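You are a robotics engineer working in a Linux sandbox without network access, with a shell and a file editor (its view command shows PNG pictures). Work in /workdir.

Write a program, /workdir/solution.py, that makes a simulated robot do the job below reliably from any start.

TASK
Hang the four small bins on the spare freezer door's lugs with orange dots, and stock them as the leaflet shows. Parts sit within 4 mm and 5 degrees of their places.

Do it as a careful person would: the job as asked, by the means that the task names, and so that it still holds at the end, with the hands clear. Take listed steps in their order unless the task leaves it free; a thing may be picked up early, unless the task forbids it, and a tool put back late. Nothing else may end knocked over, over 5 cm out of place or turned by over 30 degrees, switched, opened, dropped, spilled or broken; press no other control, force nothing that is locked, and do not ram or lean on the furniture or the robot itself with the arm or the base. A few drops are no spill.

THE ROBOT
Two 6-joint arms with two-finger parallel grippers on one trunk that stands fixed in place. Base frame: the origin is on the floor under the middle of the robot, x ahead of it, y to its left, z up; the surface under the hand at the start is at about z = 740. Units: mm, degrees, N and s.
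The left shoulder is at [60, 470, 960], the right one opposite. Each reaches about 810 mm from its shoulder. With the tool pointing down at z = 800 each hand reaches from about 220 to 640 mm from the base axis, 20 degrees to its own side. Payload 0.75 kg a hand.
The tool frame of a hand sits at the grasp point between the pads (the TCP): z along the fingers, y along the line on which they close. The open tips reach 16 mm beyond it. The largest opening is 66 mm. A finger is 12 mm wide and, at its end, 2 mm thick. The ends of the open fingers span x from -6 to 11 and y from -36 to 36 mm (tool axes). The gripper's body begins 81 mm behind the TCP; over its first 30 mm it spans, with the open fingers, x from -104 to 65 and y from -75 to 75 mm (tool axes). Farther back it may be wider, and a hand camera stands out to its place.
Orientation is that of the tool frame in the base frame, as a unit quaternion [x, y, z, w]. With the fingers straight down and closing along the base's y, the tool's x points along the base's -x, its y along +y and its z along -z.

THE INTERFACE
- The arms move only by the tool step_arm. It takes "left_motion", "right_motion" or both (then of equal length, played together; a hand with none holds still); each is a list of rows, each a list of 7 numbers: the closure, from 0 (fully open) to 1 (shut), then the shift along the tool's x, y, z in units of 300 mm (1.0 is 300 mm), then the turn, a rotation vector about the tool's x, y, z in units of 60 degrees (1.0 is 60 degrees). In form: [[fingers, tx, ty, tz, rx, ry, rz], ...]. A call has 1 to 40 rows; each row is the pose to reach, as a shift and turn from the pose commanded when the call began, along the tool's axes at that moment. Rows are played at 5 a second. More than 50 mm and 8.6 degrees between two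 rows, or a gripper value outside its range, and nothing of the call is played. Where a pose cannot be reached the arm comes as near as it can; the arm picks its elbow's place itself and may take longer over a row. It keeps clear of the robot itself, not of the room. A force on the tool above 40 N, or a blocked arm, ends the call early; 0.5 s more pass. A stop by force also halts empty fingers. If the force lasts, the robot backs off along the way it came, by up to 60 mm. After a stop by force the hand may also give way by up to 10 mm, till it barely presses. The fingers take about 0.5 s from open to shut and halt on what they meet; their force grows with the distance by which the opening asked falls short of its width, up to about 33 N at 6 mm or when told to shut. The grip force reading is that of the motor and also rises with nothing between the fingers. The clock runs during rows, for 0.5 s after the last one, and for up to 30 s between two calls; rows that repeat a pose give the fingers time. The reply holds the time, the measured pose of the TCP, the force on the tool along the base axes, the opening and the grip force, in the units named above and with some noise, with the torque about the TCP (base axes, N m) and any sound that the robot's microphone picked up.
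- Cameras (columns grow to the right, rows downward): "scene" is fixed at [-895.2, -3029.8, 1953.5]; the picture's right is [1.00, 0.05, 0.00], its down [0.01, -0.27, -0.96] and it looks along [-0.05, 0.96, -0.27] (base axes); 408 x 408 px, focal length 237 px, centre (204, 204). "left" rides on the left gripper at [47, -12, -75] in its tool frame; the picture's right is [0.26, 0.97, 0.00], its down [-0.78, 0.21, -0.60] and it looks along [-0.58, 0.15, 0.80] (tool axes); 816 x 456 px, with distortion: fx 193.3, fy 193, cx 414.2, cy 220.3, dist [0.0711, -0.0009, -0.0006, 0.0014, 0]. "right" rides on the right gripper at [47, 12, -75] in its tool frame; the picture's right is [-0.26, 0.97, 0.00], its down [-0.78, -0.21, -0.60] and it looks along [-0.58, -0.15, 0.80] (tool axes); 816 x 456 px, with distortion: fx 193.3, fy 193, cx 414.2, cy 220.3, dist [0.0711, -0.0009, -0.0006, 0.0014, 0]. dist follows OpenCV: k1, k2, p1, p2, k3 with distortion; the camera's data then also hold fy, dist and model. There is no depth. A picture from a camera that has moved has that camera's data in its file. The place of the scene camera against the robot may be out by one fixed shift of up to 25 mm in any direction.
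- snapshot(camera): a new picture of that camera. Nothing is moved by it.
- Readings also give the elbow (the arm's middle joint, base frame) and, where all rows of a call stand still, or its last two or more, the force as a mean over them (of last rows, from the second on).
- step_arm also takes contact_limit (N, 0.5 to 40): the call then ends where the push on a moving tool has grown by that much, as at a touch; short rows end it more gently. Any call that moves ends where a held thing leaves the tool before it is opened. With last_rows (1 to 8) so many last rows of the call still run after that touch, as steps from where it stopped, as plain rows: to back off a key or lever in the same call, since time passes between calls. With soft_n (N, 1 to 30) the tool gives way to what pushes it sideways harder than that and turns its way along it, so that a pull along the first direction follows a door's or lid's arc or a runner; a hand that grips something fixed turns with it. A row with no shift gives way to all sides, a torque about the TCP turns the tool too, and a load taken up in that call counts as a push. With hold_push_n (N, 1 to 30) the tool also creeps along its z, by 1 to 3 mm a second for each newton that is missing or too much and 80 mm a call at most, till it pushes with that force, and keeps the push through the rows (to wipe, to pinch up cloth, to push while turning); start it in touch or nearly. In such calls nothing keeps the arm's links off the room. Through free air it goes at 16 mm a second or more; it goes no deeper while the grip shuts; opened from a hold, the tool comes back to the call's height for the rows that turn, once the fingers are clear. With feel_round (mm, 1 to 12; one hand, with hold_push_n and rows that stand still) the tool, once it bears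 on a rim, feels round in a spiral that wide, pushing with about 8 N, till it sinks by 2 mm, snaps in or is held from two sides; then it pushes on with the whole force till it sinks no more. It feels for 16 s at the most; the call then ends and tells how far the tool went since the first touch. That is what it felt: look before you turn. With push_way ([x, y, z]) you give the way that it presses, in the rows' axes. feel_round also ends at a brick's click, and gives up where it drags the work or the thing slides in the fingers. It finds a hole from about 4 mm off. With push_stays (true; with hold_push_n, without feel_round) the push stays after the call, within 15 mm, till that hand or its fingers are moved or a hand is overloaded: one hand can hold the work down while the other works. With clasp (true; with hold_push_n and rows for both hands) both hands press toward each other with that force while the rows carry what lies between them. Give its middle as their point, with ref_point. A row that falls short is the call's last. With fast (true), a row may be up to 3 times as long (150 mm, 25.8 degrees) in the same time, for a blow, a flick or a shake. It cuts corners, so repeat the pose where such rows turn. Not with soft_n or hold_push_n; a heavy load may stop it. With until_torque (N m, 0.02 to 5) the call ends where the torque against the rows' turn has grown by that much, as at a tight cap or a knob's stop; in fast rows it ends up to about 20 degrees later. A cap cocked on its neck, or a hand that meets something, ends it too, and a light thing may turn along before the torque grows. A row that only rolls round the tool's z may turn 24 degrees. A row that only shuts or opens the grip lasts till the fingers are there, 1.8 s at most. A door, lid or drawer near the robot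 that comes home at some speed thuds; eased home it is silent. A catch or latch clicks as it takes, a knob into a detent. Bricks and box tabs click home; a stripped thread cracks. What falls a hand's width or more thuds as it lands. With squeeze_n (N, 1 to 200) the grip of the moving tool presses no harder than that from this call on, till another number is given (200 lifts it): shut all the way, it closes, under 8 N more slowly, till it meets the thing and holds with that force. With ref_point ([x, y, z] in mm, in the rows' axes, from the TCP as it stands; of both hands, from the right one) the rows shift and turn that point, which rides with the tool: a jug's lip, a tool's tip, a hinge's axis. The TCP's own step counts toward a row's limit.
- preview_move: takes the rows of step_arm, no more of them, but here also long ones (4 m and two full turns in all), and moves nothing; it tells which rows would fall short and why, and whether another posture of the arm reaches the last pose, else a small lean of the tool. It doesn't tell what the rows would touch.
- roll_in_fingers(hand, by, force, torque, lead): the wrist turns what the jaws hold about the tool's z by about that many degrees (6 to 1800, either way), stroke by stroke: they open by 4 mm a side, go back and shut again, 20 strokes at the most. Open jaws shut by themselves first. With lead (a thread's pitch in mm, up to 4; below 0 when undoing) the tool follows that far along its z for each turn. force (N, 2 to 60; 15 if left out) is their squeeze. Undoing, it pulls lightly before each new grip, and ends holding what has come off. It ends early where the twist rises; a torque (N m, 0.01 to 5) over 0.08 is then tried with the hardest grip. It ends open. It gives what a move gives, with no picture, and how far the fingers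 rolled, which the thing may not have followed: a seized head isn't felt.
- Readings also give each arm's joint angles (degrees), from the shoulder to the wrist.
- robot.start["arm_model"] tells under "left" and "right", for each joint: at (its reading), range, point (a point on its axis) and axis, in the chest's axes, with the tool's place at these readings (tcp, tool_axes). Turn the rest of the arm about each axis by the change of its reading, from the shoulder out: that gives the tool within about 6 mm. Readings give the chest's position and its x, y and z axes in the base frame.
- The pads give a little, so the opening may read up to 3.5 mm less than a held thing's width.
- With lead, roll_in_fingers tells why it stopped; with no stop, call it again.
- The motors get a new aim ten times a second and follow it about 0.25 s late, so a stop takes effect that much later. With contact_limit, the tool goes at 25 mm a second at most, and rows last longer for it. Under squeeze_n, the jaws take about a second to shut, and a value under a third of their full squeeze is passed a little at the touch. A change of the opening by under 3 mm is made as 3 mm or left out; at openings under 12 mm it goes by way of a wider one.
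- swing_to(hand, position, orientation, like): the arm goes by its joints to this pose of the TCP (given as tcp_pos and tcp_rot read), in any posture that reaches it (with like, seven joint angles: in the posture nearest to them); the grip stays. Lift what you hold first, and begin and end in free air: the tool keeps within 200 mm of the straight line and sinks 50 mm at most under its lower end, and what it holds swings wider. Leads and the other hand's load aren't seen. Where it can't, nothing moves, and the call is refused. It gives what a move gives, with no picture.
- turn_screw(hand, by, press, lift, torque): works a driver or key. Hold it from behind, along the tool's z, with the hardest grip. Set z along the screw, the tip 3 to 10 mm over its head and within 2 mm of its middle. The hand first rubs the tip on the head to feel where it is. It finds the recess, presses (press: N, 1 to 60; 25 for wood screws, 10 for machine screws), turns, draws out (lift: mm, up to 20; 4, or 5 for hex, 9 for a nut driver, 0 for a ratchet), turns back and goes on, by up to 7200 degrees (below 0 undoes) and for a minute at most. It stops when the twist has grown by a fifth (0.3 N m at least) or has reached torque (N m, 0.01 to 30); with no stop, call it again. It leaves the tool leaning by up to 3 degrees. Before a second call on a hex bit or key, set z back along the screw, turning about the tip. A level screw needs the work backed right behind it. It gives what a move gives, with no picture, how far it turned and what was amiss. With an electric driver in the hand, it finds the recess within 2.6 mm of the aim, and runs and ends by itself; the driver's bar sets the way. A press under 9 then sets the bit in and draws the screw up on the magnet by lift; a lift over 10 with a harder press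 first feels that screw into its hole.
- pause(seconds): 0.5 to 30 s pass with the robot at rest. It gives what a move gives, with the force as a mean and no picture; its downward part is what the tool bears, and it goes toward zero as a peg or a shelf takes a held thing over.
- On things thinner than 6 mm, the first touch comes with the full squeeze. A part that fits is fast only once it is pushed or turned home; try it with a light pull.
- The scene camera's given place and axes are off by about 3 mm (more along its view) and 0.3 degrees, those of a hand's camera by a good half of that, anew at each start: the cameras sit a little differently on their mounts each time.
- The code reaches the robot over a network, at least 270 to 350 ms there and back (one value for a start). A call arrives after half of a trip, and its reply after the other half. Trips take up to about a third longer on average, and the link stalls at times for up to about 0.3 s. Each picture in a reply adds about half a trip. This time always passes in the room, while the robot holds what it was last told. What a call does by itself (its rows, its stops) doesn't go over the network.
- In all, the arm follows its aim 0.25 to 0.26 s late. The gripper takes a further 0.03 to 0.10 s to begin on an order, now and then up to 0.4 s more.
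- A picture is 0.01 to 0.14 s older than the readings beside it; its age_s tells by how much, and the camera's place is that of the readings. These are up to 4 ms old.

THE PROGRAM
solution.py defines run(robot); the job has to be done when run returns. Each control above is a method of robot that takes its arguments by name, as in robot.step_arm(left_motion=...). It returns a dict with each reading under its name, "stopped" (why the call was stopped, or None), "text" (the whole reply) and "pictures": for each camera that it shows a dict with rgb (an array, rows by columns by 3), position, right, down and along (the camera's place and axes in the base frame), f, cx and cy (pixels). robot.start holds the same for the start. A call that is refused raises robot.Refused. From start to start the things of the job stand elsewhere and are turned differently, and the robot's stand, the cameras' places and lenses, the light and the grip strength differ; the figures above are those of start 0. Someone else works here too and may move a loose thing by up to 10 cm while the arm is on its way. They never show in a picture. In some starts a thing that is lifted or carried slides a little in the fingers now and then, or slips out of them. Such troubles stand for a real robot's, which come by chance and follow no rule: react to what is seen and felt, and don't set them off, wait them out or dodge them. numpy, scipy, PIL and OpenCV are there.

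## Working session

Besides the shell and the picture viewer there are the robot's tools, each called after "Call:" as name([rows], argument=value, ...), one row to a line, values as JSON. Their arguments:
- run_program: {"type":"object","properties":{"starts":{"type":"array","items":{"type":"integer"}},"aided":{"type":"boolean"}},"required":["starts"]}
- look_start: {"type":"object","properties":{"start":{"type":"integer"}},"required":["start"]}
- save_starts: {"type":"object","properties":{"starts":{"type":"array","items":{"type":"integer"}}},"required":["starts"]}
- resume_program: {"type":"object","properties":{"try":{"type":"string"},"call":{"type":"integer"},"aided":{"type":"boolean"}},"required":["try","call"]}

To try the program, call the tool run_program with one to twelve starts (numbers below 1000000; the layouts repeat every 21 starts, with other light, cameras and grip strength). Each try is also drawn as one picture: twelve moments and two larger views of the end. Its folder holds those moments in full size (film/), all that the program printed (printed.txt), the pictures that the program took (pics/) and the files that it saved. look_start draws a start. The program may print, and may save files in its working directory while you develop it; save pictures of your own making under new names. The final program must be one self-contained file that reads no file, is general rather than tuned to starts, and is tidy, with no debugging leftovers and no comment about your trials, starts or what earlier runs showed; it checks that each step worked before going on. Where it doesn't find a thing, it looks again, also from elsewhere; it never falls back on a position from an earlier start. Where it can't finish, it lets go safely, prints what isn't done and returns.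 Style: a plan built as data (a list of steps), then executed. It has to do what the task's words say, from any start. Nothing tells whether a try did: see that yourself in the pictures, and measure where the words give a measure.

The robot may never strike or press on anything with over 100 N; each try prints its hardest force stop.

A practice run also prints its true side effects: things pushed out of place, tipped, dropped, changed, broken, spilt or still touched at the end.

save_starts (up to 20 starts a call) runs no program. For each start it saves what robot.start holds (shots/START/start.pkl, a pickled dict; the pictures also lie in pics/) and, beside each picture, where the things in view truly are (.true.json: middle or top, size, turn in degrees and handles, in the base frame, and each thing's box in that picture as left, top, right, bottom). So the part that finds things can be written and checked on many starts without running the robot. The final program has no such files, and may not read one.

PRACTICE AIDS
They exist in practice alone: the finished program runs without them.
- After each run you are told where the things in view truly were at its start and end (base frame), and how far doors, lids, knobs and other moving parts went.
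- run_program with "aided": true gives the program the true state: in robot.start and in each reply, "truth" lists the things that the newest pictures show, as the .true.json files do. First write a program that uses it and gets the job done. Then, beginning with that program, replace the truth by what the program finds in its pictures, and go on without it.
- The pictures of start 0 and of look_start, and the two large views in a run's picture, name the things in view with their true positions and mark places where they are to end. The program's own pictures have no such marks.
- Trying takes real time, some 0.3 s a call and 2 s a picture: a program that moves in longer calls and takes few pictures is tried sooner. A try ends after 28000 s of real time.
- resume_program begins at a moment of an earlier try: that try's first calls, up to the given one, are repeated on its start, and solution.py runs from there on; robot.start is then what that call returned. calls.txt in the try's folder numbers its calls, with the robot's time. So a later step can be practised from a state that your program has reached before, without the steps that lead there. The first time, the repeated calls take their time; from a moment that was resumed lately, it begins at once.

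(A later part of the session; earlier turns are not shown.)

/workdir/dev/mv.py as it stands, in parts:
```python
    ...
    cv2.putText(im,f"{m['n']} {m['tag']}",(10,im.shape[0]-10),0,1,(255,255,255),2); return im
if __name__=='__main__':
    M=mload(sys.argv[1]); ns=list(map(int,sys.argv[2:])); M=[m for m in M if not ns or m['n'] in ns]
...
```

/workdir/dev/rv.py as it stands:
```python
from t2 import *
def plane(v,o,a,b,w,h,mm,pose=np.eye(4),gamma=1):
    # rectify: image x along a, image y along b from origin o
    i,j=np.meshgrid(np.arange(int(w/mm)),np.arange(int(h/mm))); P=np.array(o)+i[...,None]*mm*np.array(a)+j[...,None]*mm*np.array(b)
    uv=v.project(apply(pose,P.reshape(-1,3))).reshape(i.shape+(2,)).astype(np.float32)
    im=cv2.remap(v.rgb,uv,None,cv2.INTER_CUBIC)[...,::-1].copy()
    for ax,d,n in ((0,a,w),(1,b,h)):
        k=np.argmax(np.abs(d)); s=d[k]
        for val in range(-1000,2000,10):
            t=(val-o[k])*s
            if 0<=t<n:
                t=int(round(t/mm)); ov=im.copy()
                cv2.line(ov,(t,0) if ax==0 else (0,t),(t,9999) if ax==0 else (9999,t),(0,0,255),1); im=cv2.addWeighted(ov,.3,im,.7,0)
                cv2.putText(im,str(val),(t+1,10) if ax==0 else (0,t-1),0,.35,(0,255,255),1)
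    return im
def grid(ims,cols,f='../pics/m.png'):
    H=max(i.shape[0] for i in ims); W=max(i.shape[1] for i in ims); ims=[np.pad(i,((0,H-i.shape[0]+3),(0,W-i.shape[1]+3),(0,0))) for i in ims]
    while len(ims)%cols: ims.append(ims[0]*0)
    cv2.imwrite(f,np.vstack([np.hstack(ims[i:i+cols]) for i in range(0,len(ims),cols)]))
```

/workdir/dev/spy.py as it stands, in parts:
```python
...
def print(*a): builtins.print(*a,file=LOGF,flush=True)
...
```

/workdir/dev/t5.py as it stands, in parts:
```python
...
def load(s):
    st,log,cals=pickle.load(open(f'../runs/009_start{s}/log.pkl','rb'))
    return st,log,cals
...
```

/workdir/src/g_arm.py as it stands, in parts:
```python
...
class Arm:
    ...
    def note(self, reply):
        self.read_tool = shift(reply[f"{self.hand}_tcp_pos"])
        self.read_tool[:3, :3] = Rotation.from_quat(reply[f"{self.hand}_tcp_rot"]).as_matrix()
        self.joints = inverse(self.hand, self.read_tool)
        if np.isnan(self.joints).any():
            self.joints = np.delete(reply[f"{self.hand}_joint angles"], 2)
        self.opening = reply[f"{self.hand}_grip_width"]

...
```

Call:
run_program(starts=[0,1,3,4], aided=true)

```text
start 0: the program ran to its end; ended at 1853 s after 590 calls; force stops 0; side effects: none; picture: runs/028_start0/film.png
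truly, at the start (base frame, mm): small door bin middle [397.0, 451.0, 774.0], turned -90.0 degrees; small door bin middle [397.0, 239.0, 774.0], turned -90.0 degrees; small door bin middle [503.0, 451.0, 774.0], turned -90.0 degrees; small door bin middle [503.0, 239.0, 774.0], turned -90.0 degrees; peach nectar can middle [399.0, 35.0, 793.0], turned -110.0 degrees; peach nectar can middle [399.0, -49.0, 793.0], turned -85.0 degrees; peach nectar can middle [410.0, -142.0, 793.0], turned 116.0 degrees; lemon ice carton middle [399.0, -233.0, 790.0], turned -87.0 degrees; lemon ice carton middle [475.0, -233.0, 790.0], turned 76.0 degrees; freeze pop box middle [499.0, -35.0, 793.0], turned -88.0 degrees; blue t-shirt middle [490.0, -495.0, 779.0], its own corners (two of the hem, then the upper outer ends) [[409.0, -490.0, 746.0], [485.0, -472.0, 745.0], [506.0, -593.0, 745.0], [429.0, -422.0, 747.0]], the middle of its top edge [582.0, -548.0, 746.0], 17% lying open; white tub middle [481.0, -505.0, 777.0], turned -90.0 degrees
truly, at the end (base frame, mm): small door bin middle [628.0, 7.0, 867.0], turned -90.0 degrees; small door bin middle [503.0, 451.0, 774.0], turned -90.0 degrees; small door bin middle [627.0, 221.0, 822.0], turned -90.0 degrees; peach nectar can middle [400.0, 34.0, 793.0], turned 147.0 degrees; peach nectar can middle [628.0, 279.0, 845.0], turned -41.0 degrees; peach nectar can middle [410.0, -142.0, 793.0], turned 116.0 degrees; lemon ice carton middle [399.0, -233.0, 790.0], turned -87.0 degrees; lemon ice carton middle [475.0, -233.0, 790.0], turned 76.0 degrees; freeze pop box middle [499.0, -35.0, 793.0], turned -88.0 degrees; blue t-shirt middle [490.0, -495.0, 779.0], its own corners (two of the hem, then the upper outer ends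) [[409.0, -490.0, 746.0], [485.0, -472.0, 745.0], [506.0, -593.0, 745.0], [429.0, -422.0, 747.0]], the middle of its top edge [582.0, -548.0, 746.0], 17% lying open; white tub middle [481.0, -505.0, 777.0], turned -90.0 degrees; bin tray middle [451.0, 345.0, 747.0], turned -90.0 degrees

start 1: the program ran to its end; ended at 1143 s after 390 calls; force stops 0; side effects: none; picture: runs/028_start1/film.png
truly, at the start (base frame, mm): small door bin middle [397.0, 451.0, 774.0], turned -90.0 degrees; small door bin middle [397.0, 239.0, 774.0], turned -90.0 degrees; small door bin middle [503.0, 451.0, 774.0], turned -90.0 degrees; small door bin middle [503.0, 239.0, 774.0], turned -90.0 degrees; peach nectar can middle [399.0, 35.0, 793.0], turned -110.0 degrees; peach nectar can middle [399.0, -49.0, 793.0], turned -85.0 degrees; peach nectar can middle [399.0, -133.0, 793.0], turned -60.0 degrees; lemon ice carton middle [399.0, -233.0, 790.0], turned -87.0 degrees; lemon ice carton middle [484.0, -243.0, 790.0], turned 25.0 degrees; freeze pop box middle [499.0, -35.0, 793.0], turned -88.0 degrees; blue t-shirt middle [490.0, -495.0, 779.0], its own corners (two of the hem, then the upper outer ends) [[409.0, -490.0, 746.0], [485.0, -472.0, 745.0], [506.0, -593.0, 745.0], [429.0, -422.0, 747.0]], the middle of its top edge [582.0, -548.0, 746.0], 17% lying open; white tub middle [481.0, -505.0, 777.0], turned -90.0 degrees; spare freezer door middle [685.0, 116.0, 981.0], turned -90.0 degrees
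truly, at the end (base frame, mm): small door bin middle [397.0, 451.0, 774.0], turned -90.0 degrees; small door bin middle [628.0, 7.0, 867.0], turned -90.0 degrees; small door bin middle [503.0, 451.0, 774.0], turned -90.0 degrees; small door bin middle [627.0, 223.0, 822.0], turned -90.0 degrees; lemon ice carton middle [399.0, -233.0, 790.0], turned -87.0 degrees; lemon ice carton middle [484.0, -243.0, 790.0], turned 24.0 degrees; freeze pop box middle [499.0, -35.0, 793.0], turned -88.0 degrees; blue t-shirt middle [490.0, -495.0, 779.0], its own corners (two of the hem, then the upper outer ends) [[409.0, -490.0, 746.0], [485.0, -472.0, 745.0], [506.0, -593.0, 745.0], [429.0, -422.0, 747.0]], the middle of its top edge [582.0, -548.0, 746.0], 17% lying open; white tub middle [481.0, -505.0, 777.0], turned -90.0 degrees; bin tray middle [451.0, 345.0, 747.0], turned -90.0 degrees

start 3: the program ran to its end; ended at 1014 s after 348 calls; force stops 0; side effects: none; picture: runs/028_start3/film.png
truly, at the start (base frame, mm): small door bin middle [397.0, 451.0, 774.0], turned -90.0 degrees; small door bin middle [397.0, 239.0, 774.0], turned -90.0 degrees; small door bin middle [503.0, 451.0, 774.0], turned -90.0 degrees; small door bin middle [503.0, 239.0, 774.0], turned -90.0 degrees; peach nectar can middle [416.0, 29.0, 793.0], turned 111.0 degrees; peach nectar can middle [391.0, -63.0, 793.0], turned -84.0 degrees; peach nectar can middle [376.0, -161.0, 793.0], turned -92.0 degrees; lemon ice carton middle [395.0, -247.0, 790.0], turned -86.0 degrees; lemon ice carton middle [488.0, -201.0, 790.0], turned 5.0 degrees; freeze pop box middle [491.0, -46.0, 793.0], turned -87.0 degrees; blue t-shirt middle [490.0, -495.0, 779.0],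 its own corners (two of the hem, then the upper outer ends) [[409.0, -490.0, 746.0], [485.0, -472.0, 745.0], [506.0, -593.0, 745.0], [429.0, -422.0, 747.0]], the middle of its top edge [582.0, -548.0, 746.0], 17% lying open; white tub middle [481.0, -505.0, 777.0], turned -90.0 degrees
truly, at the end (base frame, mm): small door bin middle [397.0, 451.0, 774.0], turned -90.0 degrees; small door bin middle [628.0, 7.0, 867.0], turned -90.0 degrees; small door bin middle [503.0, 451.0, 774.0], turned -90.0 degrees; lemon ice carton middle [395.0, -247.0, 790.0], turned -86.0 degrees; lemon ice carton middle [488.0, -200.0, 790.0], turned 5.0 degrees; freeze pop box middle [491.0, -46.0, 793.0], turned -87.0 degrees; blue t-shirt middle [490.0, -495.0, 779.0], its own corners (two of the hem, then the upper outer ends) [[409.0, -490.0, 746.0], [485.0, -472.0, 745.0], [506.0, -593.0, 745.0], [429.0, -422.0, 747.0]], the middle of its top edge [582.0, -548.0, 746.0], 17% lying open; white tub middle [481.0, -505.0, 777.0], turned -90.0 degrees; bin tray middle [451.0, 345.0, 747.0], turned -90.0 degrees

start 4: the program ran to its end; ended at 1012 s after 347 calls; force stops 0; side effects: none; picture: runs/028_start4/film.png
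truly, at the start (base frame, mm): small door bin middle [397.0, 451.0, 774.0], turned -90.0 degrees; small door bin middle [397.0, 239.0, 774.0], turned -90.0 degrees; small door bin middle [503.0, 451.0, 774.0], turned -90.0 degrees; small door bin middle [503.0, 239.0, 774.0], turned -90.0 degrees; peach nectar can middle [399.0, 35.0, 793.0], turned -110.0 degrees; peach nectar can middle [399.0, -49.0, 793.0], turned -85.0 degrees; peach nectar can middle [426.0, -127.0, 793.0], turned 5.0 degrees; lemon ice carton middle [399.0, -233.0, 790.0], turned -87.0 degrees; lemon ice carton middle [611.0, -202.0, 786.0], turned -120.0 degrees; freeze pop box middle [499.0, -35.0, 793.0], turned -88.0 degrees; blue t-shirt middle [490.0, -495.0, 779.0], its own corners (two of the hem, then the upper outer ends) [[409.0, -490.0, 746.0], [485.0, -472.0, 745.0], [506.0, -593.0, 745.0], [429.0, -422.0, 747.0]], the middle of its top edge [582.0, -548.0, 746.0], 17% lying open; white tub middle [481.0, -505.0, 777.0], turned -90.0 degrees
truly, at the end (base frame, mm): small door bin middle [397.0, 451.0, 774.0], turned -90.0 degrees; small door bin middle [628.0, 7.0, 867.0], turned -90.0 degrees; small door bin middle [503.0, 451.0, 774.0], turned -90.0 degrees; lemon ice carton middle [399.0, -233.0, 790.0], turned -87.0 degrees; lemon ice carton middle [611.0, -202.0, 786.0], turned -120.0 degrees; freeze pop box middle [499.0, -35.0, 793.0], turned -88.0 degrees; blue t-shirt middle [490.0, -495.0, 779.0], its own corners (two of the hem, then the upper outer ends) [[409.0, -490.0, 746.0], [485.0, -472.0, 745.0], [506.0, -593.0, 745.0], [429.0, -422.0, 747.0]], the middle of its top edge [582.0, -548.0, 746.0], 17% lying open; white tub middle [481.0, -505.0, 777.0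], turned -90.0 degrees; bin tray middle [451.0, 345.0, 747.0], turned -90.0 degrees
```

```bash
cd /workdir/runs; cat > ../dev/lg.sh <<'E'
#!/bin/bash
# brief log: lg.sh run
for d in /workdir/runs/$1*; do echo "== $(basename $d)"; grep -v -E '^ [0-9]+ (pick|carry|hang|set_down) .* d[0-2]\.[0-9]$|settle|route|TEXT|  move' $d/log.txt | cut -c1-${W:-170} | awk '!(s[$0]++)' | head -${N:-45}; done
E
chmod +x ../dev/lg.sh; N=32 ../dev/lg.sh 028
```

```text
== 028_start0
 find 25 views 10 things 71s
    bin true[397. 239. 774.] yaw0 tilt0/0 err[ 0.4 15.9  0.1] dyaw0.0 tilt0.0
    bin true[503. 239. 774.] yaw0 tilt0/0 err[ 0.4 16.   0.6] dyaw-0.0 tilt0.0
    bin true[397. 451. 774.] yaw0 tilt0/0 err[ 0.3 15.7  0.5] dyaw-0.0 tilt0.0
    bin true[503. 451. 774.] yaw0 tilt0/0 err[ 0.2 15.6  0.9] dyaw0.1 tilt0.0
    can true[399.  35. 793.] yaw-20 tilt0/0 err[ 0.1 16.1 -0.2] dyaw0.0 tilt0.0
    can true[399. -49. 793.] yaw5 tilt0/0 err[-0.1 16.  -0.1] dyaw0.0 tilt0.0
    can true[ 410. -142.  793.] yaw26 tilt0/0 err[-0.1 16.  -0.1] dyaw0.0 tilt0.0
    carton true[ 399. -233.  790.] yaw3 tilt0/0 err[-0.4 16.3  0.2] dyaw-0.1 tilt0.0
    box true[499. -35. 793.] yaw2 tilt0/0 err[ 0.  16.1 -0.3] dyaw-0.0 tilt0.0
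# hang the lower left bin t122 call55
   WATCH 59 bin [397. 451. 774.] -90.0 0 16
   WATCH 59 bin [397. 239. 774.] -90.0 0 16
   WATCH 59 bin [503. 451. 774.] -90.0 0 16
   WATCH 59 bin [503. 239. 774.] -90.0 0 16
   WATCH 59 can [399.  35. 793.] -110.0 0 16
   WATCH 59 can [399. -49. 793.] -85.0 0 16
   WATCH 59 can [ 410. -142.  793.] 116.0 0 16
   WATCH 59 carton [ 399. -233.  790.] -87.0 0 16
   WATCH 59 carton [ 475. -233.  790.] 76.0 0 78
   WATCH 59 box [499. -35. 793.] -88.0 0 16
   WATCH 67 bin [502. 238. 795.] -90.0 1 18
   WATCH 70 bin [578. 222. 845.] -90.0 1 18
   WATCH 76 bin [623. 222. 842.] -90.0 2 18
   WATCH 84 bin [628. 221. 822.] -90.0 0 18
 84 let_go true[628. 221. 822.] yaw0 tilt0/0 err[-0.5 17.4 -1.8] dyaw-0.1 tilt0.6 e0.77 c0.80 n128 op12.2 d1.0
# hang the lower right bin t223 call84
   STOP step_arm stopped in row 13 (left hand): the held thing left the tool; the commanded pose is now the measured one
To hang the lower right bin: the left arm was stopped: stopped in row 13 (left hand): the held thing left the tool; the commanded pose is now the measured one.
   WATCH 103 bin [303.  72. 963.] -110.0 25 278
   WATCH 105 bin [374. 279. 962.] -126.0 16 191
   WATCH 107 bin [291. 293. 945.] -109.0 26 204
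== 028_start1
 find 25 views 10 things 80s
    bin true[503. 239. 774.] yaw0 tilt0/0 err[ 0.  -2.2  0.9] dyaw0.1 tilt0.0
    bin true[397. 239. 774.] yaw0 tilt0/0 err[ 0.4 -2.1  0.3] dyaw0.0 tilt0.0
    bin true[397. 451. 774.] yaw0 tilt0/0 err[ 0.  -2.4  0.7] dyaw0.0 tilt0.0
    bin true[503. 451. 774.] yaw0 tilt0/0 err[-0.2 -2.7  1. ] dyaw0.1 tilt0.0
    can true[ 399. -133.  793.] yaw30 tilt0/0 err[ 0.2 -2.2 -0.4] dyaw0.0 tilt0.0
    carton true[ 399. -233.  790.] yaw3 tilt0/0 err[ 0.3 -2.3 -0.3] dyaw0.3 tilt0.0
# hang the lower left bin t124 call55
   WATCH 59 can [399. -49. 793.] -85.0 0 82
   WATCH 59 carton [ 484. -243.  790.] 25.0 0 85
 84 let_go true[627. 223. 822.] yaw0 tilt2/3 err[-0.2 -1.  -1.4] dyaw-0.0 tilt1.8 e0.75 c0.88 n127 op12.2 d1.8
# hang the lower right bin t227 call84
 107 hang true[620.   8. 882.] yaw-1 tilt5/9 err[-0.3 -0.7 -0. ] dyaw-0.2 tilt4.6 e0.75 c0.84 n80 op2.3 d8.0
 115 let_go true[628.   7. 867.] yaw0 tilt0/0 err[ 0.7 -1.1 -0.9] dyaw-0.1 tilt0.9 e0.85 c0.86 n118 op12.2 d1.6
# stand the left can in the lower left bin t306 call115
 138 let_go true[628. 278. 845.] yaw5 tilt2/2 err[-0.6 -2.1  0.5] dyaw0.0 tilt1.5 e0.68 c0.78 n56 op55.8 d3.4
 157 let_go true[629. 280. 845.] yaw5 tilt2/2 err[-0.9 -1.8  0.6] dyaw0.0 tilt1.5 e0.69 c0.71 n56 op55.8 d2.6
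# stand the middle can in the lower left bin t409 call157
 160 pick true[ 399. -133.  793.] yaw30 tilt0/0 err[ 0.2 -2.2 -0.4] dyaw0.0 tilt0.0 FAILED op65.9 
To stand the middle can in the lower left bin: the can is not where it should be.
 find 7 views 10 things 11s
    bin true[397. 451. 774.] yaw0 tilt0/0 err[-0.  -2.2  0.8] dyaw0.1 tilt0.0
    bin true[503. 451. 774.] yaw0 tilt0/0 err[-0.2 -2.6  1.1] dyaw0.0 tilt0.0
 201 let_go true[628. 224. 845.] yaw48 tilt2/3 err[-1.  -2.4  0.4] dyaw0.0 tilt1.3 e0.70 c0.83 n54 op56.2 d2.6
# stand the right can in the lower left bin t539 call201
 227 let_go true[630. 166. 845.] yaw47 tilt2/2 err[-0.5 -1.9 -0. ] dyaw0.0 tilt1.5 e0.86 c0.80 n75 op56.3 d2.7
# stand the left carton in the lower right bin t606 call227
 231 pick true[ 399. -233.  790.] yaw3 tilt0/0 err[ 0.1 -1.9 -0.1] dyaw0.1 tilt0.0 FAILED op61.9 
To stand the left carton in the lower right bin: the carton is not where it should be.
 find 7 views 10 things 12s
    bin true[397. 451. 774.] yaw0 tilt0/0 err[ 0.  -2.3  0.8] dyaw-0.0 tilt0.0
    bin true[503. 451. 774.] yaw0 tilt0/0 err[-0.2 -2.8  1.1] dyaw0.0 tilt0.0
== 028_start3
 find 25 views 10 things 78s
    bin true[503. 239. 774.] yaw0 tilt0/0 err[-0.  -8.1  0.8] dyaw0.1 tilt0.0
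    bin true[397. 239. 774.] yaw0 tilt0/0 err[ 0.2 -8.1  0.5] dyaw0.0 tilt0.0
    bin true[503. 451. 774.] yaw0 tilt0/0 err[-0.1 -8.7  1. ] dyaw-0.0 tilt0.0
    bin true[397. 451. 774.] yaw0 tilt0/0 err[ 0.1 -8.5  0.7] dyaw0.0 tilt0.0
    can true[416.  29. 793.] yaw21 tilt0/0 err[ 0.1 -8.1  0.2] dyaw0.0 tilt0.0
    can true[391. -63. 793.] yaw6 tilt0/0 err[ 0.  -7.7  0.3] dyaw0.0 tilt0.0
    can true[ 376. -161.  793.] yaw-2 tilt0/0 err[ 0.3 -8.   0.2] dyaw0.0 tilt0.0
    carton true[ 395. -247.  790.] yaw4 tilt0/0 err[ 0.4 -7.7 -0.1] dyaw0.3 tilt0.0
    box true[491. -46. 793.] yaw3 tilt0/0 err[-0.3 -8.3  0.2] dyaw0.3 tilt0.0
# hang the lower left bin t122 call55
   WATCH 59 carton [ 488. -201.  790.] 5.0 0 107
   WATCH 65 bin [503. 238. 799.] -89.0 1 9
 80 let_go true[628. 223. 822.] yaw0 tilt1/2 err[-0.3 -9.2 -1. ] dyaw-0.0 tilt1.4 e0.74 c0.83 n123 op12.5 d1.4
# hang the lower right bin t216 call80
   WATCH 83 bin [628. 223. 822.] -90.0 1 9
 108 let_go true[628.   7. 867.] yaw0 tilt0/0 err[ 0.7 -7.6 -0.5] dyaw-0.2 tilt0.7 e0.82 c0.87 n122 op12.5 d2.0
# stand the left can in the lower left bin t287 call108
   WATCH 131 can [628. 280. 845.] 143.0 2 9
 131 let_go true[628. 280. 845.] yaw53 tilt2/2 err[-0.2 -8.9 -0.3] dyaw0.0 tilt1.1 e0.85 c0.85 n92 op56.0 d1.8
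# stand the middle can in the lower left bin t350 call131
 157 let_go true[628. 222. 845.] yaw62 tilt2/2 err[-1.  -7.5 -0.4] dyaw0.0 tilt0.7 e0.78 c0.84 n54 op55.8 d1.9
# stand the right can in the lower left bin t413 call157
 185 let_go true[630. 164. 845.] yaw16 tilt2/2 err[-1.  -7.3 -0.8] dyaw0.0 tilt1.1 e0.90 c0.80 n75 op55.4 d2.1
# stand the left carton in the lower right bin t482 call185
 189 pick true[ 395. -247.  790.] yaw4 tilt0/0 err[ 0.4 -7.7 -0.1] dyaw0.3 tilt0.0 FAILED op62.5 
To stand the left carton in the lower right bin: the carton is not where it should be.
 find 7 views 10 things 11s
    bin true[397. 451. 774.] yaw0 tilt0/0 err[ 0.  -8.5  0.9] dyaw0.1 tilt0.0
    bin true[397. 451. 774.] yaw0 tilt0/0 err[-0.  -8.5  0.9] dyaw0.1 tilt0.0
    carton true[ 395. -247.  790.] yaw4 tilt0/0 err[ 0.3 -7.6 -0.3] dyaw0.4 tilt0.0
    carton true[ 395. -247.  790.] yaw4 tilt0/0 err[ 0.3 -7.7 -0.3] dyaw0.4 tilt0.0
== 028_start4
 find 25 views 10 things 86s
    bin true[397. 239. 774.] yaw0 tilt0/0 err[0.2 9.9 0.5] dyaw0.0 tilt0.0
    bin true[503. 239. 774.] yaw0 tilt0/0 err[0.  9.9 1. ] dyaw-0.0 tilt0.0
    bin true[397. 451. 774.] yaw0 tilt0/0 err[-0.2  9.7  0.7] dyaw0.1 tilt0.0
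    bin true[503. 451. 774.] yaw0 tilt0/0 err[-0.4  9.4  1.3] dyaw0.2 tilt0.0
    can true[399.  35. 793.] yaw-20 tilt0/0 err[-0.2 10.1  0.2] dyaw0.0 tilt0.0
    can true[399. -49. 793.] yaw5 tilt0/0 err[-0.3 10.2  0.1] dyaw0.0 tilt0.0
    can true[ 426. -127.  793.] yaw-85 tilt0/0 err[-0.4 10.2  0.1] dyaw0.0 tilt0.0
    carton true[ 399. -233.  790.] yaw3 tilt0/0 err[-0.6 10.5  0.1] dyaw-0.4 tilt0.0
    box true[499. -35. 793.] yaw2 tilt0/0 err[-0.2 10.3  0.1] dyaw-0.0 tilt0.0
# hang the lower left bin t120 call55
   WATCH 59 bin [397. 451. 774.] -90.0 0 10
   WATCH 59 bin [397. 239. 774.] -90.0 0 10
   WATCH 59 bin [503. 451. 774.] -90.0 0 9
   WATCH 59 bin [503. 239. 774.] -90.0 0 10
   WATCH 59 can [399.  35. 793.] -110.0 0 10
   WATCH 59 can [399. -49. 793.] -85.0 0 10
   WATCH 59 can [ 426. -127.  793.] 5.0 0 10
   WATCH 59 carton [ 399. -233.  790.] -87.0 0 10
   WATCH 59 carton [ 611. -202.  786.] -120.0 0 214
   WATCH 59 box [499. -35. 793.] -88.0 0 10
   WATCH 64 bin [502. 238. 798.] -89.0 1 11
   WATCH 67 bin [577. 222. 839.] -90.0 1 12
   WATCH 73 bin [622. 223. 842.] -90.0 1 11
   WATCH 79 bin [628. 221. 822.] -90.0 0 12
 79 let_go true[628. 221. 822.] yaw0 tilt0/0 err[ 0.  10.6 -0.4] dyaw0.0 tilt0.4 e0.74 c0.76 n119 op12.5 d1.7
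# hang the lower right bin t211 call79
   WATCH 90 bin [400. 238. 799.] -90.0 1 10
   WATCH 93 bin [577.  12. 884.] -90.0 1 10
   WATCH 100 bin [623.   8. 889.] -90.0 0 11
   WATCH 109 bin [628.   7. 867.] -90.0 1 12
 109 let_go true[628.   7. 867.] yaw0 tilt1/2 err[ 0.8 10.4 -1.4] dyaw0.1 tilt1.1 e0.62 c0.63 n108 op12.5 d2.0
```

```bash
cd /workdir/runs; grep -v -E 'TEXT' 028_start0/log.txt | cut -c1-170 | awk '/hang the lower right bin t/{p=1} p' | grep -v -E 'WATCH.* 1[5-8]$|err\[ ?-?0\.[0-9] +1[56]\.[0-9] ' | head -70
```

```text
# hang the lower right bin t223 call84
  move left v-9.1 from[397. 255.] hd0 tcp[-13.  87.  63.] z[ 0.7  0.  -0.7] x[-0.7  0.  -0.7]
 94 pick true[397. 239. 774.] yaw0 tilt0/0 err[-1.5 15.  -0.3] dyaw0.9 tilt0.4 e0.82 c0.72 n54 op2.2 d1.5
   STOP step_arm stopped in row 13 (left hand): the held thing left the tool; the commanded pose is now the measured one
To hang the lower right bin: the left arm was stopped: stopped in row 13 (left hand): the held thing left the tool; the commanded pose is now the measured one.
   WATCH 103 bin [303.  72. 963.] -110.0 25 278
   WATCH 105 bin [374. 279. 962.] -126.0 16 191
   WATCH 107 bin [291. 293. 945.] -109.0 26 204
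   WATCH 111 bin [ 286.  367. 1089.] -90.0 46 348
 find 7 views 10 things 14s
    bin true[397. 451. 774.] yaw0 tilt0/0 err[ 0.4 16.  -0.4] dyaw0.0 tilt0.0
    can true[399. -49. 793.] yaw5 tilt0/0 err[ 0.  16.1 -0.1] dyaw0.0 tilt0.0
    can true[ 410. -142.  793.] yaw26 tilt0/0 err[-0.1 16.  -0. ] dyaw0.0 tilt0.0
    box true[499. -35. 793.] yaw2 tilt0/0 err[ 0.  15.9 -0.6] dyaw-0.0 tilt0.0
  move left v-2.8 from[397. 467.] hd0 tcp[-17. -87.  59.] z[ 0.6  0.  -0.8] x[0.8 0.  0.6]
   WATCH 121 bin [598. 307. 157.] 163.0 4 645
 125 pick true[398. 451. 774.] yaw0 tilt0/0 err[-1.7 17.1 -1.5] dyaw-0.2 tilt0.2 e0.84 c0.82 n58 op2.2 d0.4
 130 carry true[450. 239. 806.] yaw20 tilt1/2 err[-0.1 17.4 -1.9] dyaw0.5 tilt0.5 e0.85 c0.81 n59 op2.2 d0.3
 135 let_go true[450. 237. 774.] yaw20 tilt0/0 err[-0.6 17.5 -1.6] dyaw-0.2 tilt0.0 e0.77 c0.84 n131 op12.2 d1.3
  move left v-1.7 from[449. 254.] hd20 tcp[-18.  87.  61.] z[ 0.6  0.  -0.8] x[0.8 0.  0.6]
 138 pick true[450. 237. 774.] yaw20 tilt0/0 err[-0.6 17.3 -1.2] dyaw-0.3 tilt0.0 e0.86 c0.90 n139 op24.4 d0.4
   settle 1 tries miss 1.9 [ 0.8  1.7 -0.4] bias [-0.  -0.  -0.1 -0.2  0.  -0.2]
 143 pick true[450. 237. 774.] yaw20 tilt0/0 err[-0.6 17.3 -0.7] dyaw-0.3 tilt0.1 e0.77 c0.84 n90 op2.2 d0.5
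 145 pick true[451. 237. 797.] yaw20 tilt1/2 err[-1.7 17.6 -0.7] dyaw0.3 tilt1.0 e0.74 c0.86 n90 op2.2 d1.2
 148 carry true[573.   8. 880.] yaw0 tilt3/5 err[ 0.3 17.7  0.2] dyaw-0.5 tilt2.7 e0.77 c0.84 n88 op2.2 d3.6
 150 carry true[576.   7. 884.] yaw0 tilt1/2 err[-0.1 17.9 -0.3] dyaw0.1 tilt0.4 e0.77 c0.82 n88 op2.2 d0.2
 155 hang true[622.   8. 891.] yaw0 tilt0/1 err[-0.3 17.5 -0.2] dyaw0.3 tilt0.1 e0.78 c0.83 n70 op2.2 d0.6
 161 let_go true[628.   7. 867.] yaw0 tilt1/2 err[-0.5 17.3 -1.3] dyaw-0.0 tilt1.2 e0.71 c0.87 n103 op12.2 d1.2
# stand the left can in the lower left bin t442 call161
  move left v9.1 from[399.  51.] hd-1 tcp[-4.  0. 94.] z[ 0.7  0.  -0.7] x[-0.7  0.  -0.7]
 173 carry true[564. 278. 937.] yaw17 tilt2/2 err[ 0.5 17.8 -0.5] dyaw0.0 tilt2.0 e0.86 c0.83 n42 op48.8 d1.9
 178 set_down true[627. 278. 848.] yaw17 tilt1/1 err[ 0.7 17.1 -0.6] dyaw0.0 tilt0.7 e0.85 c0.84 n42 op48.8 d0.7
 182 let_go true[624. 279. 845.] yaw18 tilt2/2 err[ 0.4 17.2 -0.4] dyaw0.0 tilt1.6 e0.76 c0.84 n93 op55.9 d4.0
  move left v10.1 from[626. 296.] hd35 tcp[-7.  0. 82.] z[ 0.9  0.  -0.3] x[-0.3  0.  -0.9]
 185 pick true[624. 279. 845.] yaw18 tilt2/2 err[ 0.8 18.2  0.7] dyaw0.0 tilt1.5 e0.61 c0.62 n55 op55.9 d1.5
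 188 pick true[624. 279. 845.] yaw18 tilt2/2 err[ 0.8 18.2  0.7] dyaw0.0 tilt1.5 FAILED op55.9 
To stand the left can in the lower left bin: the can is not where it should be.
 find 7 views 10 things 12s
    bin true[503. 451. 774.] yaw0 tilt0/0 err[-0.  15.4  0.9] dyaw0.0 tilt0.0
    bin true[503. 451. 774.] yaw0 tilt0/0 err[-0.  15.4  0.9] dyaw0.0 tilt0.0
    can true[399. -49. 793.] yaw5 tilt0/0 err[-0.  16.1 -0.1] dyaw0.0 tilt0.0
    can true[399. -49. 793.] yaw5 tilt0/0 err[-0.  16.1 -0.1] dyaw0.0 tilt0.0
  move left v10.1 from[626. 297.] hd35 tcp[-7.  0. 82.] z[ 0.9  0.  -0.3] x[-0.3  0.  -0.9]
 212 pick true[624. 279. 845.] yaw18 tilt2/2 err[ 1.  18.4  0.5] dyaw0.0 tilt1.4 e0.59 c0.62 n55 op57.0 d0.3
   settle 3 tries miss 1.3 [-0.9  0.9 -1. ] bias [ 0.1 -0.1  0.3  0.  -0.1  0.3]
 217 pick true[624. 279. 845.] yaw18 tilt2/2 err[ 1.  18.4  0.5] dyaw0.0 tilt1.4 FAILED op57.0 
To stand the left can in the lower left bin: the can is not where it should be.
 find 7 views 9 things 14s
    can true[399. -49. 793.] yaw5 tilt0/0 err[-0.  16.  -0.1] dyaw0.0 tilt0.0
    can true[399. -49. 793.] yaw5 tilt0/0 err[-0.1 16.  -0.1] dyaw0.0 tilt0.0
    box true[499. -35. 793.] yaw2 tilt0/0 err[-0.  16.  -0.5] dyaw0.0 tilt0.0
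 find 14 views 10 things 25s
    can true[399. -49. 793.] yaw5 tilt0/0 err[-0.1 16.  -0. ] dyaw0.0 tilt0.0
    can true[399. -49. 793.] yaw5 tilt0/0 err[-0.2 16.  -0. ] dyaw0.0 tilt0.0
  move left v10.1 from[626. 297.] hd35 tcp[-7.  0. 82.] z[ 0.9  0.  -0.3] x[-0.3  0.  -0.9]
 259 pick true[624. 279. 845.] yaw18 tilt2/2 err[ 0.8 18.2  0.7] dyaw0.0 tilt1.5 e0.58 c0.62 n56 op56.6 d0.4
   settle 0 tries miss 1.7 [-1.5  0.9 -0.1] bias [-0.1 -0.1 -0.   0.1  0.1 -0.2]
 261 pick true[624. 279. 845.] yaw18 tilt2/2 err[-0.2 17.3  1. ] dyaw0.0 tilt1.5 e0.49 c0.60 n43 op56.6 d1.4
To stand the left can in the lower left bin: the can is not where it should be.
 278 let_go true[400.  34. 793.] yaw57 tilt0/0 err[-0.6 17.2  0.8] dyaw0.0 tilt0.1 e0.84 c0.85 n56 op56.2 d0.9
 find 7 views 10 things 13s
    bin true[503. 451. 774.] yaw0 tilt0/0 err[ 0.  15.4  0.7] dyaw0.0 tilt0.0
    can true[399. -49. 793.] yaw5 tilt0/0 err[-0.2 16.  -0.1] dyaw0.0 tilt0.0
  move left v8.8 from[399. -33.] hd-5 tcp[-4.  0. 94.] z[ 0.7  0.  -0.7] x[-0.7  0.  -0.7]
 309 carry true[567. 278. 946.] yaw50 tilt1/1 err[ 0.5 17.1  0.2] dyaw0.0 tilt1.4 e0.77 c0.81 n42 op48.5 d1.7
 316 set_down true[628. 278. 849.] yaw49 tilt1/1 err[ 1.  17.3 -0.8] dyaw0.0 tilt0.9 e0.81 c0.83 n42 op48.5 d1.0
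 320 let_go true[628. 279. 845.] yaw49 tilt2/2 err[ 1.1 16.3 -0.3] dyaw0.0 tilt1.6 e0.80 c0.85 n93 op55.5 d2.0
# stand the middle can in the lower left bin t921 call320
  move left v-2.2 from[400.  50.] hd21 tcp[-5.  0. 84.] z[ 0.8  0.  -0.6] x[-0.6  0.  -0.8]
To stand the middle can in the lower left bin: the can is not where it should be.
```

```bash
cd /workdir/dev; cat > sv.py <<'E'
from mv import *
def snaps(run): return pickle.load(open(f'../runs/{run}/snaps.pkl','rb'))
if __name__=='__main__':
    st,S=snaps(sys.argv[1]); ns=list(map(int,sys.argv[2:])); ims=[]
    for s in S:
        if s['n'] in ns:
            im=cv2.imdecode(s['pic']['rgb'],1)[...,::-1].copy(); cv2.putText(im,str(s['n']),(10,440),0,1,(255,255,255),2); ims.append(im); p=s['prev']; h=s['hand']
            print(s['n'],p[h+'_grip_width'],p[h+'_gripper_force'],p[h+'_tcp_pos'],p[h+'_wrist_force'])
    grid(ims,2)
E
python3 sv.py 028_start0 94 96 103 105; sed -n 93,104p ../runs/028_start0/calls.txt; grep -n -E '^ 9[0-9] |TEXT (9|10)' ../runs/028_start0/log.txt | cut -c1-200
```

```text
94 2.2 33.3 [392.9, 346.8, 809.0] [0.2, 0.0, -0.4]
103 2.2 33.4 [334.5, 163.6, 994.6] [0.9, -1.9, -1.3]
105 2.2 32.6 [425.8, 356.3, 990.8] [3.2, -1.2, -1.3]
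93 250.3 s step_arm
94 250.6 s snapshot
95 254.5 s step_arm
96 255.6 s swing_to
97 257.8 s step_arm
98 259.2 s step_arm
99 262.6 s step_arm
100 264.3 s step_arm
101 271.6 s step_arm
102 275.7 s step_arm
103 276.0 s snapshot
104 280.8 s step_arm
37: 94 pick true[397. 239. 774.] yaw0 tilt0/0 err[-1.5 15.  -0.3] dyaw0.9 tilt0.4 e0.82 c0.72 n54 op2.2 d1.5
39:   TEXT 95 ['stopped in row 13 (left hand): the held thing left the tool; the commanded pose is now the measured one']
```

View /workdir/pics/m.png

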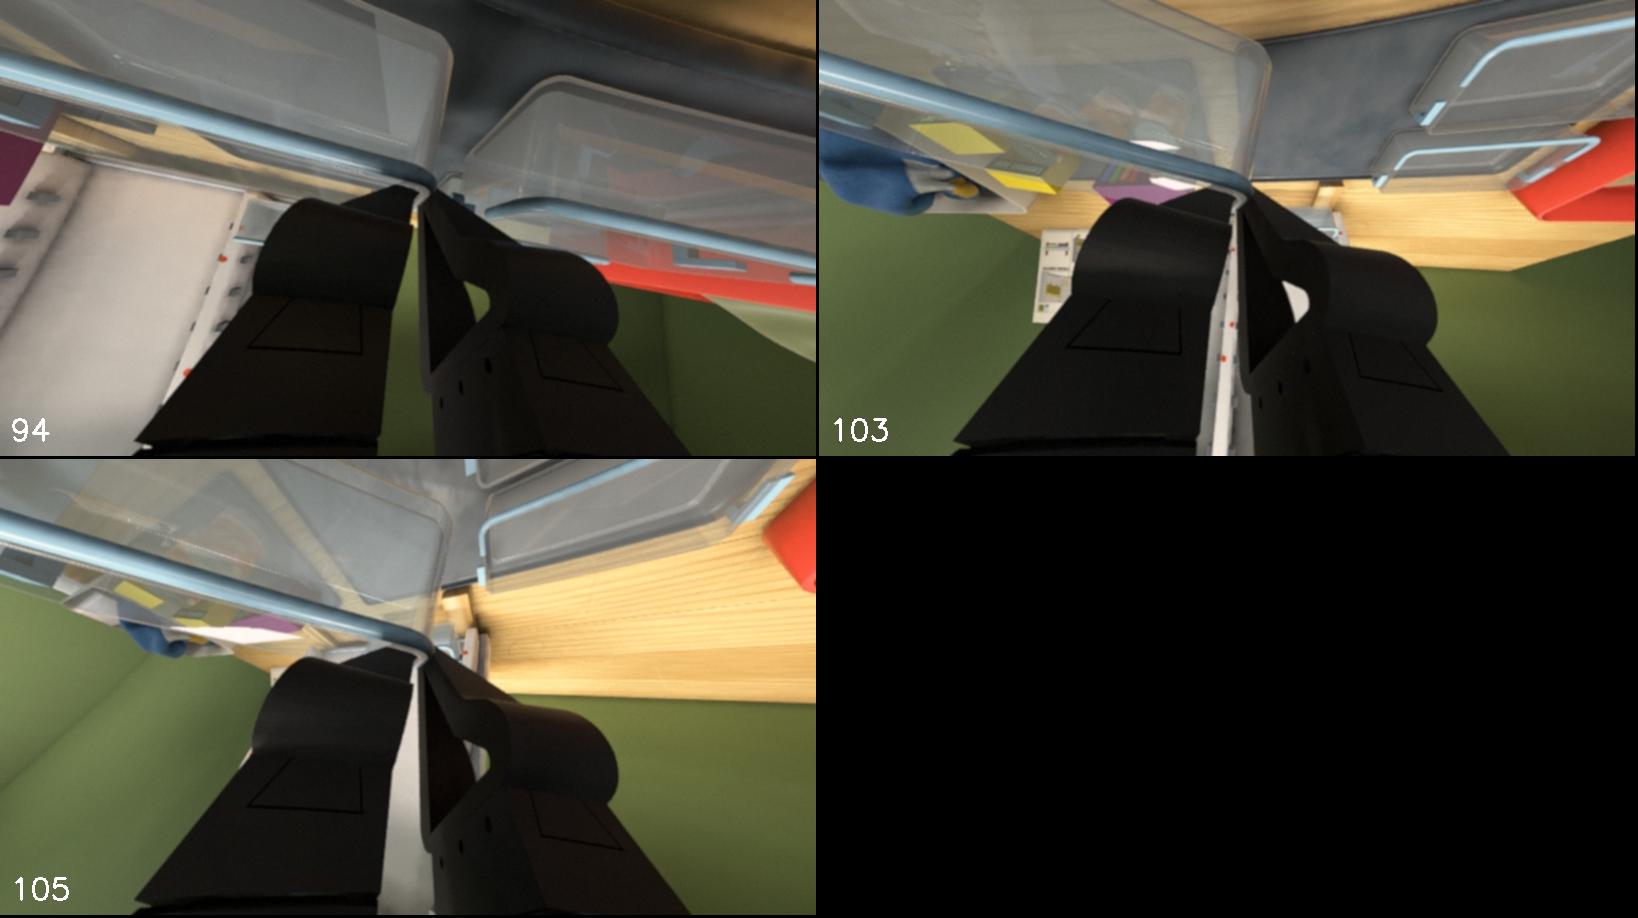

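```bash
cd /workdir/runs; for s in 0 1 3 4; do stat -c '%n %w %y' 028_start$s/log.txt | cut -c1-90; done; nproc; for s in 1 3 4; do grep -E 'set_down|let_go' 028_start$s/log.txt | cut -c1-130; done
```

```text
028_start0/log.txt 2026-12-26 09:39:40.737139644 +0000 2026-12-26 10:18:10.409204482 +0000
028_start1/log.txt 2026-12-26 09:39:40.933139651 +0000 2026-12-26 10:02:30.108586919 +0000
028_start3/log.txt 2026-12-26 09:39:41.077139657 +0000 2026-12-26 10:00:09.481950841 +0000
028_start4/log.txt 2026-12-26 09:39:40.413139632 +0000 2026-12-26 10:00:17.949742886 +0000
2
 84 let_go true[627. 223. 822.] yaw0 tilt2/3 err[-0.2 -1.  -1.4] dyaw-0.0 tilt1.8 e0.75 c0.88 n127 op12.2 d1.8
 115 let_go true[628.   7. 867.] yaw0 tilt0/0 err[ 0.7 -1.1 -0.9] dyaw-0.1 tilt0.9 e0.85 c0.86 n118 op12.2 d1.6
 134 set_down true[629. 279. 846.] yaw5 tilt0/1 err[-0.7 -1.8  1. ] dyaw0.0 tilt0.5 e0.55 c0.77 n41 op48.8 d0.3
 138 let_go true[628. 278. 845.] yaw5 tilt2/2 err[-0.6 -2.1  0.5] dyaw0.0 tilt1.5 e0.68 c0.78 n56 op55.8 d3.4
 149 set_down true[627. 279. 846.] yaw5 tilt2/3 err[-1.  -1.8  0.8] dyaw0.0 tilt2.6 e0.56 c0.72 n41 op48.8 d2.5
 157 let_go true[629. 280. 845.] yaw5 tilt2/2 err[-0.9 -1.8  0.6] dyaw0.0 tilt1.5 e0.69 c0.71 n56 op55.8 d2.6
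 197 set_down true[627. 224. 848.] yaw48 tilt1/2 err[-0.1 -1.7  0.3] dyaw0.0 tilt0.9 e0.73 c0.81 n41 op49.1 d1.0
 201 let_go true[628. 224. 845.] yaw48 tilt2/3 err[-1.  -2.4  0.4] dyaw0.0 tilt1.3 e0.70 c0.83 n54 op56.2 d2.6
 223 set_down true[629. 168. 846.] yaw47 tilt1/1 err[-0.7 -2.1 -0.1] dyaw0.0 tilt0.3 e0.85 c0.80 n59 op48.4 d0.1
 227 let_go true[630. 166. 845.] yaw47 tilt2/2 err[-0.5 -1.9 -0. ] dyaw0.0 tilt1.5 e0.86 c0.80 n75 op56.3 d2.7
 80 let_go true[628. 223. 822.] yaw0 tilt1/2 err[-0.3 -9.2 -1. ] dyaw-0.0 tilt1.4 e0.74 c0.83 n123 op12.5 d1.4
 108 let_go true[628.   7. 867.] yaw0 tilt0/0 err[ 0.7 -7.6 -0.5] dyaw-0.2 tilt0.7 e0.82 c0.87 n122 op12.5 d2.0
 127 set_down true[628. 278. 848.] yaw53 tilt1/2 err[ 0.3 -7.9 -0.5] dyaw0.0 tilt0.1 e0.91 c0.83 n42 op49.0 d0.5
 131 let_go true[628. 280. 845.] yaw53 tilt2/2 err[-0.2 -8.9 -0.3] dyaw0.0 tilt1.1 e0.85 c0.85 n92 op56.0 d1.8
 153 set_down true[628. 223. 846.] yaw62 tilt1/1 err[-0.5 -8.7  0. ] dyaw0.0 tilt0.9 e0.64 c0.79 n41 op48.8 d0.5
 157 let_go true[628. 222. 845.] yaw62 tilt2/2 err[-1.  -7.5 -0.4] dyaw0.0 tilt0.7 e0.78 c0.84 n54 op55.8 d1.9
 181 set_down true[628. 166. 849.] yaw16 tilt1/1 err[-0.8 -8.  -0.1] dyaw0.0 tilt0.5 e0.89 c0.83 n63 op48.5 d0.3
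 185 let_go true[630. 164. 845.] yaw16 tilt2/2 err[-1.  -7.3 -0.8] dyaw0.0 tilt1.1 e0.90 c0.80 n75 op55.4 d2.1
 79 let_go true[628. 221. 822.] yaw0 tilt0/0 err[ 0.  10.6 -0.4] dyaw0.0 tilt0.4 e0.74 c0.76 n119 op12.5 d1.7
 109 let_go true[628.   7. 867.] yaw0 tilt1/2 err[ 0.8 10.4 -1.4] dyaw0.1 tilt1.1 e0.62 c0.63 n108 op12.5 d2.0
 130 set_down true[629. 278. 850.] yaw12 tilt1/1 err[ 0.3 11.1 -1.1] dyaw0.0 tilt0.8 e0.76 c0.84 n43 op48.7 d1.3
 135 let_go true[629. 278. 845.] yaw12 tilt1/2 err[-0.5 10.8 -0. ] dyaw0.0 tilt1.1 e0.81 c0.83 n93 op55.7 d2.0
 158 set_down true[629. 222. 847.] yaw49 tilt0/0 err[-1.2 10.1  0.1] dyaw0.0 tilt0.8 e0.63 c0.79 n41 op49.0 d0.6
 162 let_go true[628. 220. 845.] yaw49 tilt2/2 err[-0.2 10.7 -0.8] dyaw0.0 tilt0.8 e0.73 c0.84 n55 op56.0 d2.0
 180 set_down true[629. 166. 846.] yaw-74 tilt1/1 err[-0.4 10.   0.4] dyaw0.0 tilt0.5 e0.87 c0.82 n60 op48.4 d0.5
 184 let_go true[628. 163. 845.] yaw-74 tilt2/2 err[ 0.5 10.7 -0.8] dyaw0.0 tilt1.3 e0.84 c0.76 n78 op56.3 d2.4
```

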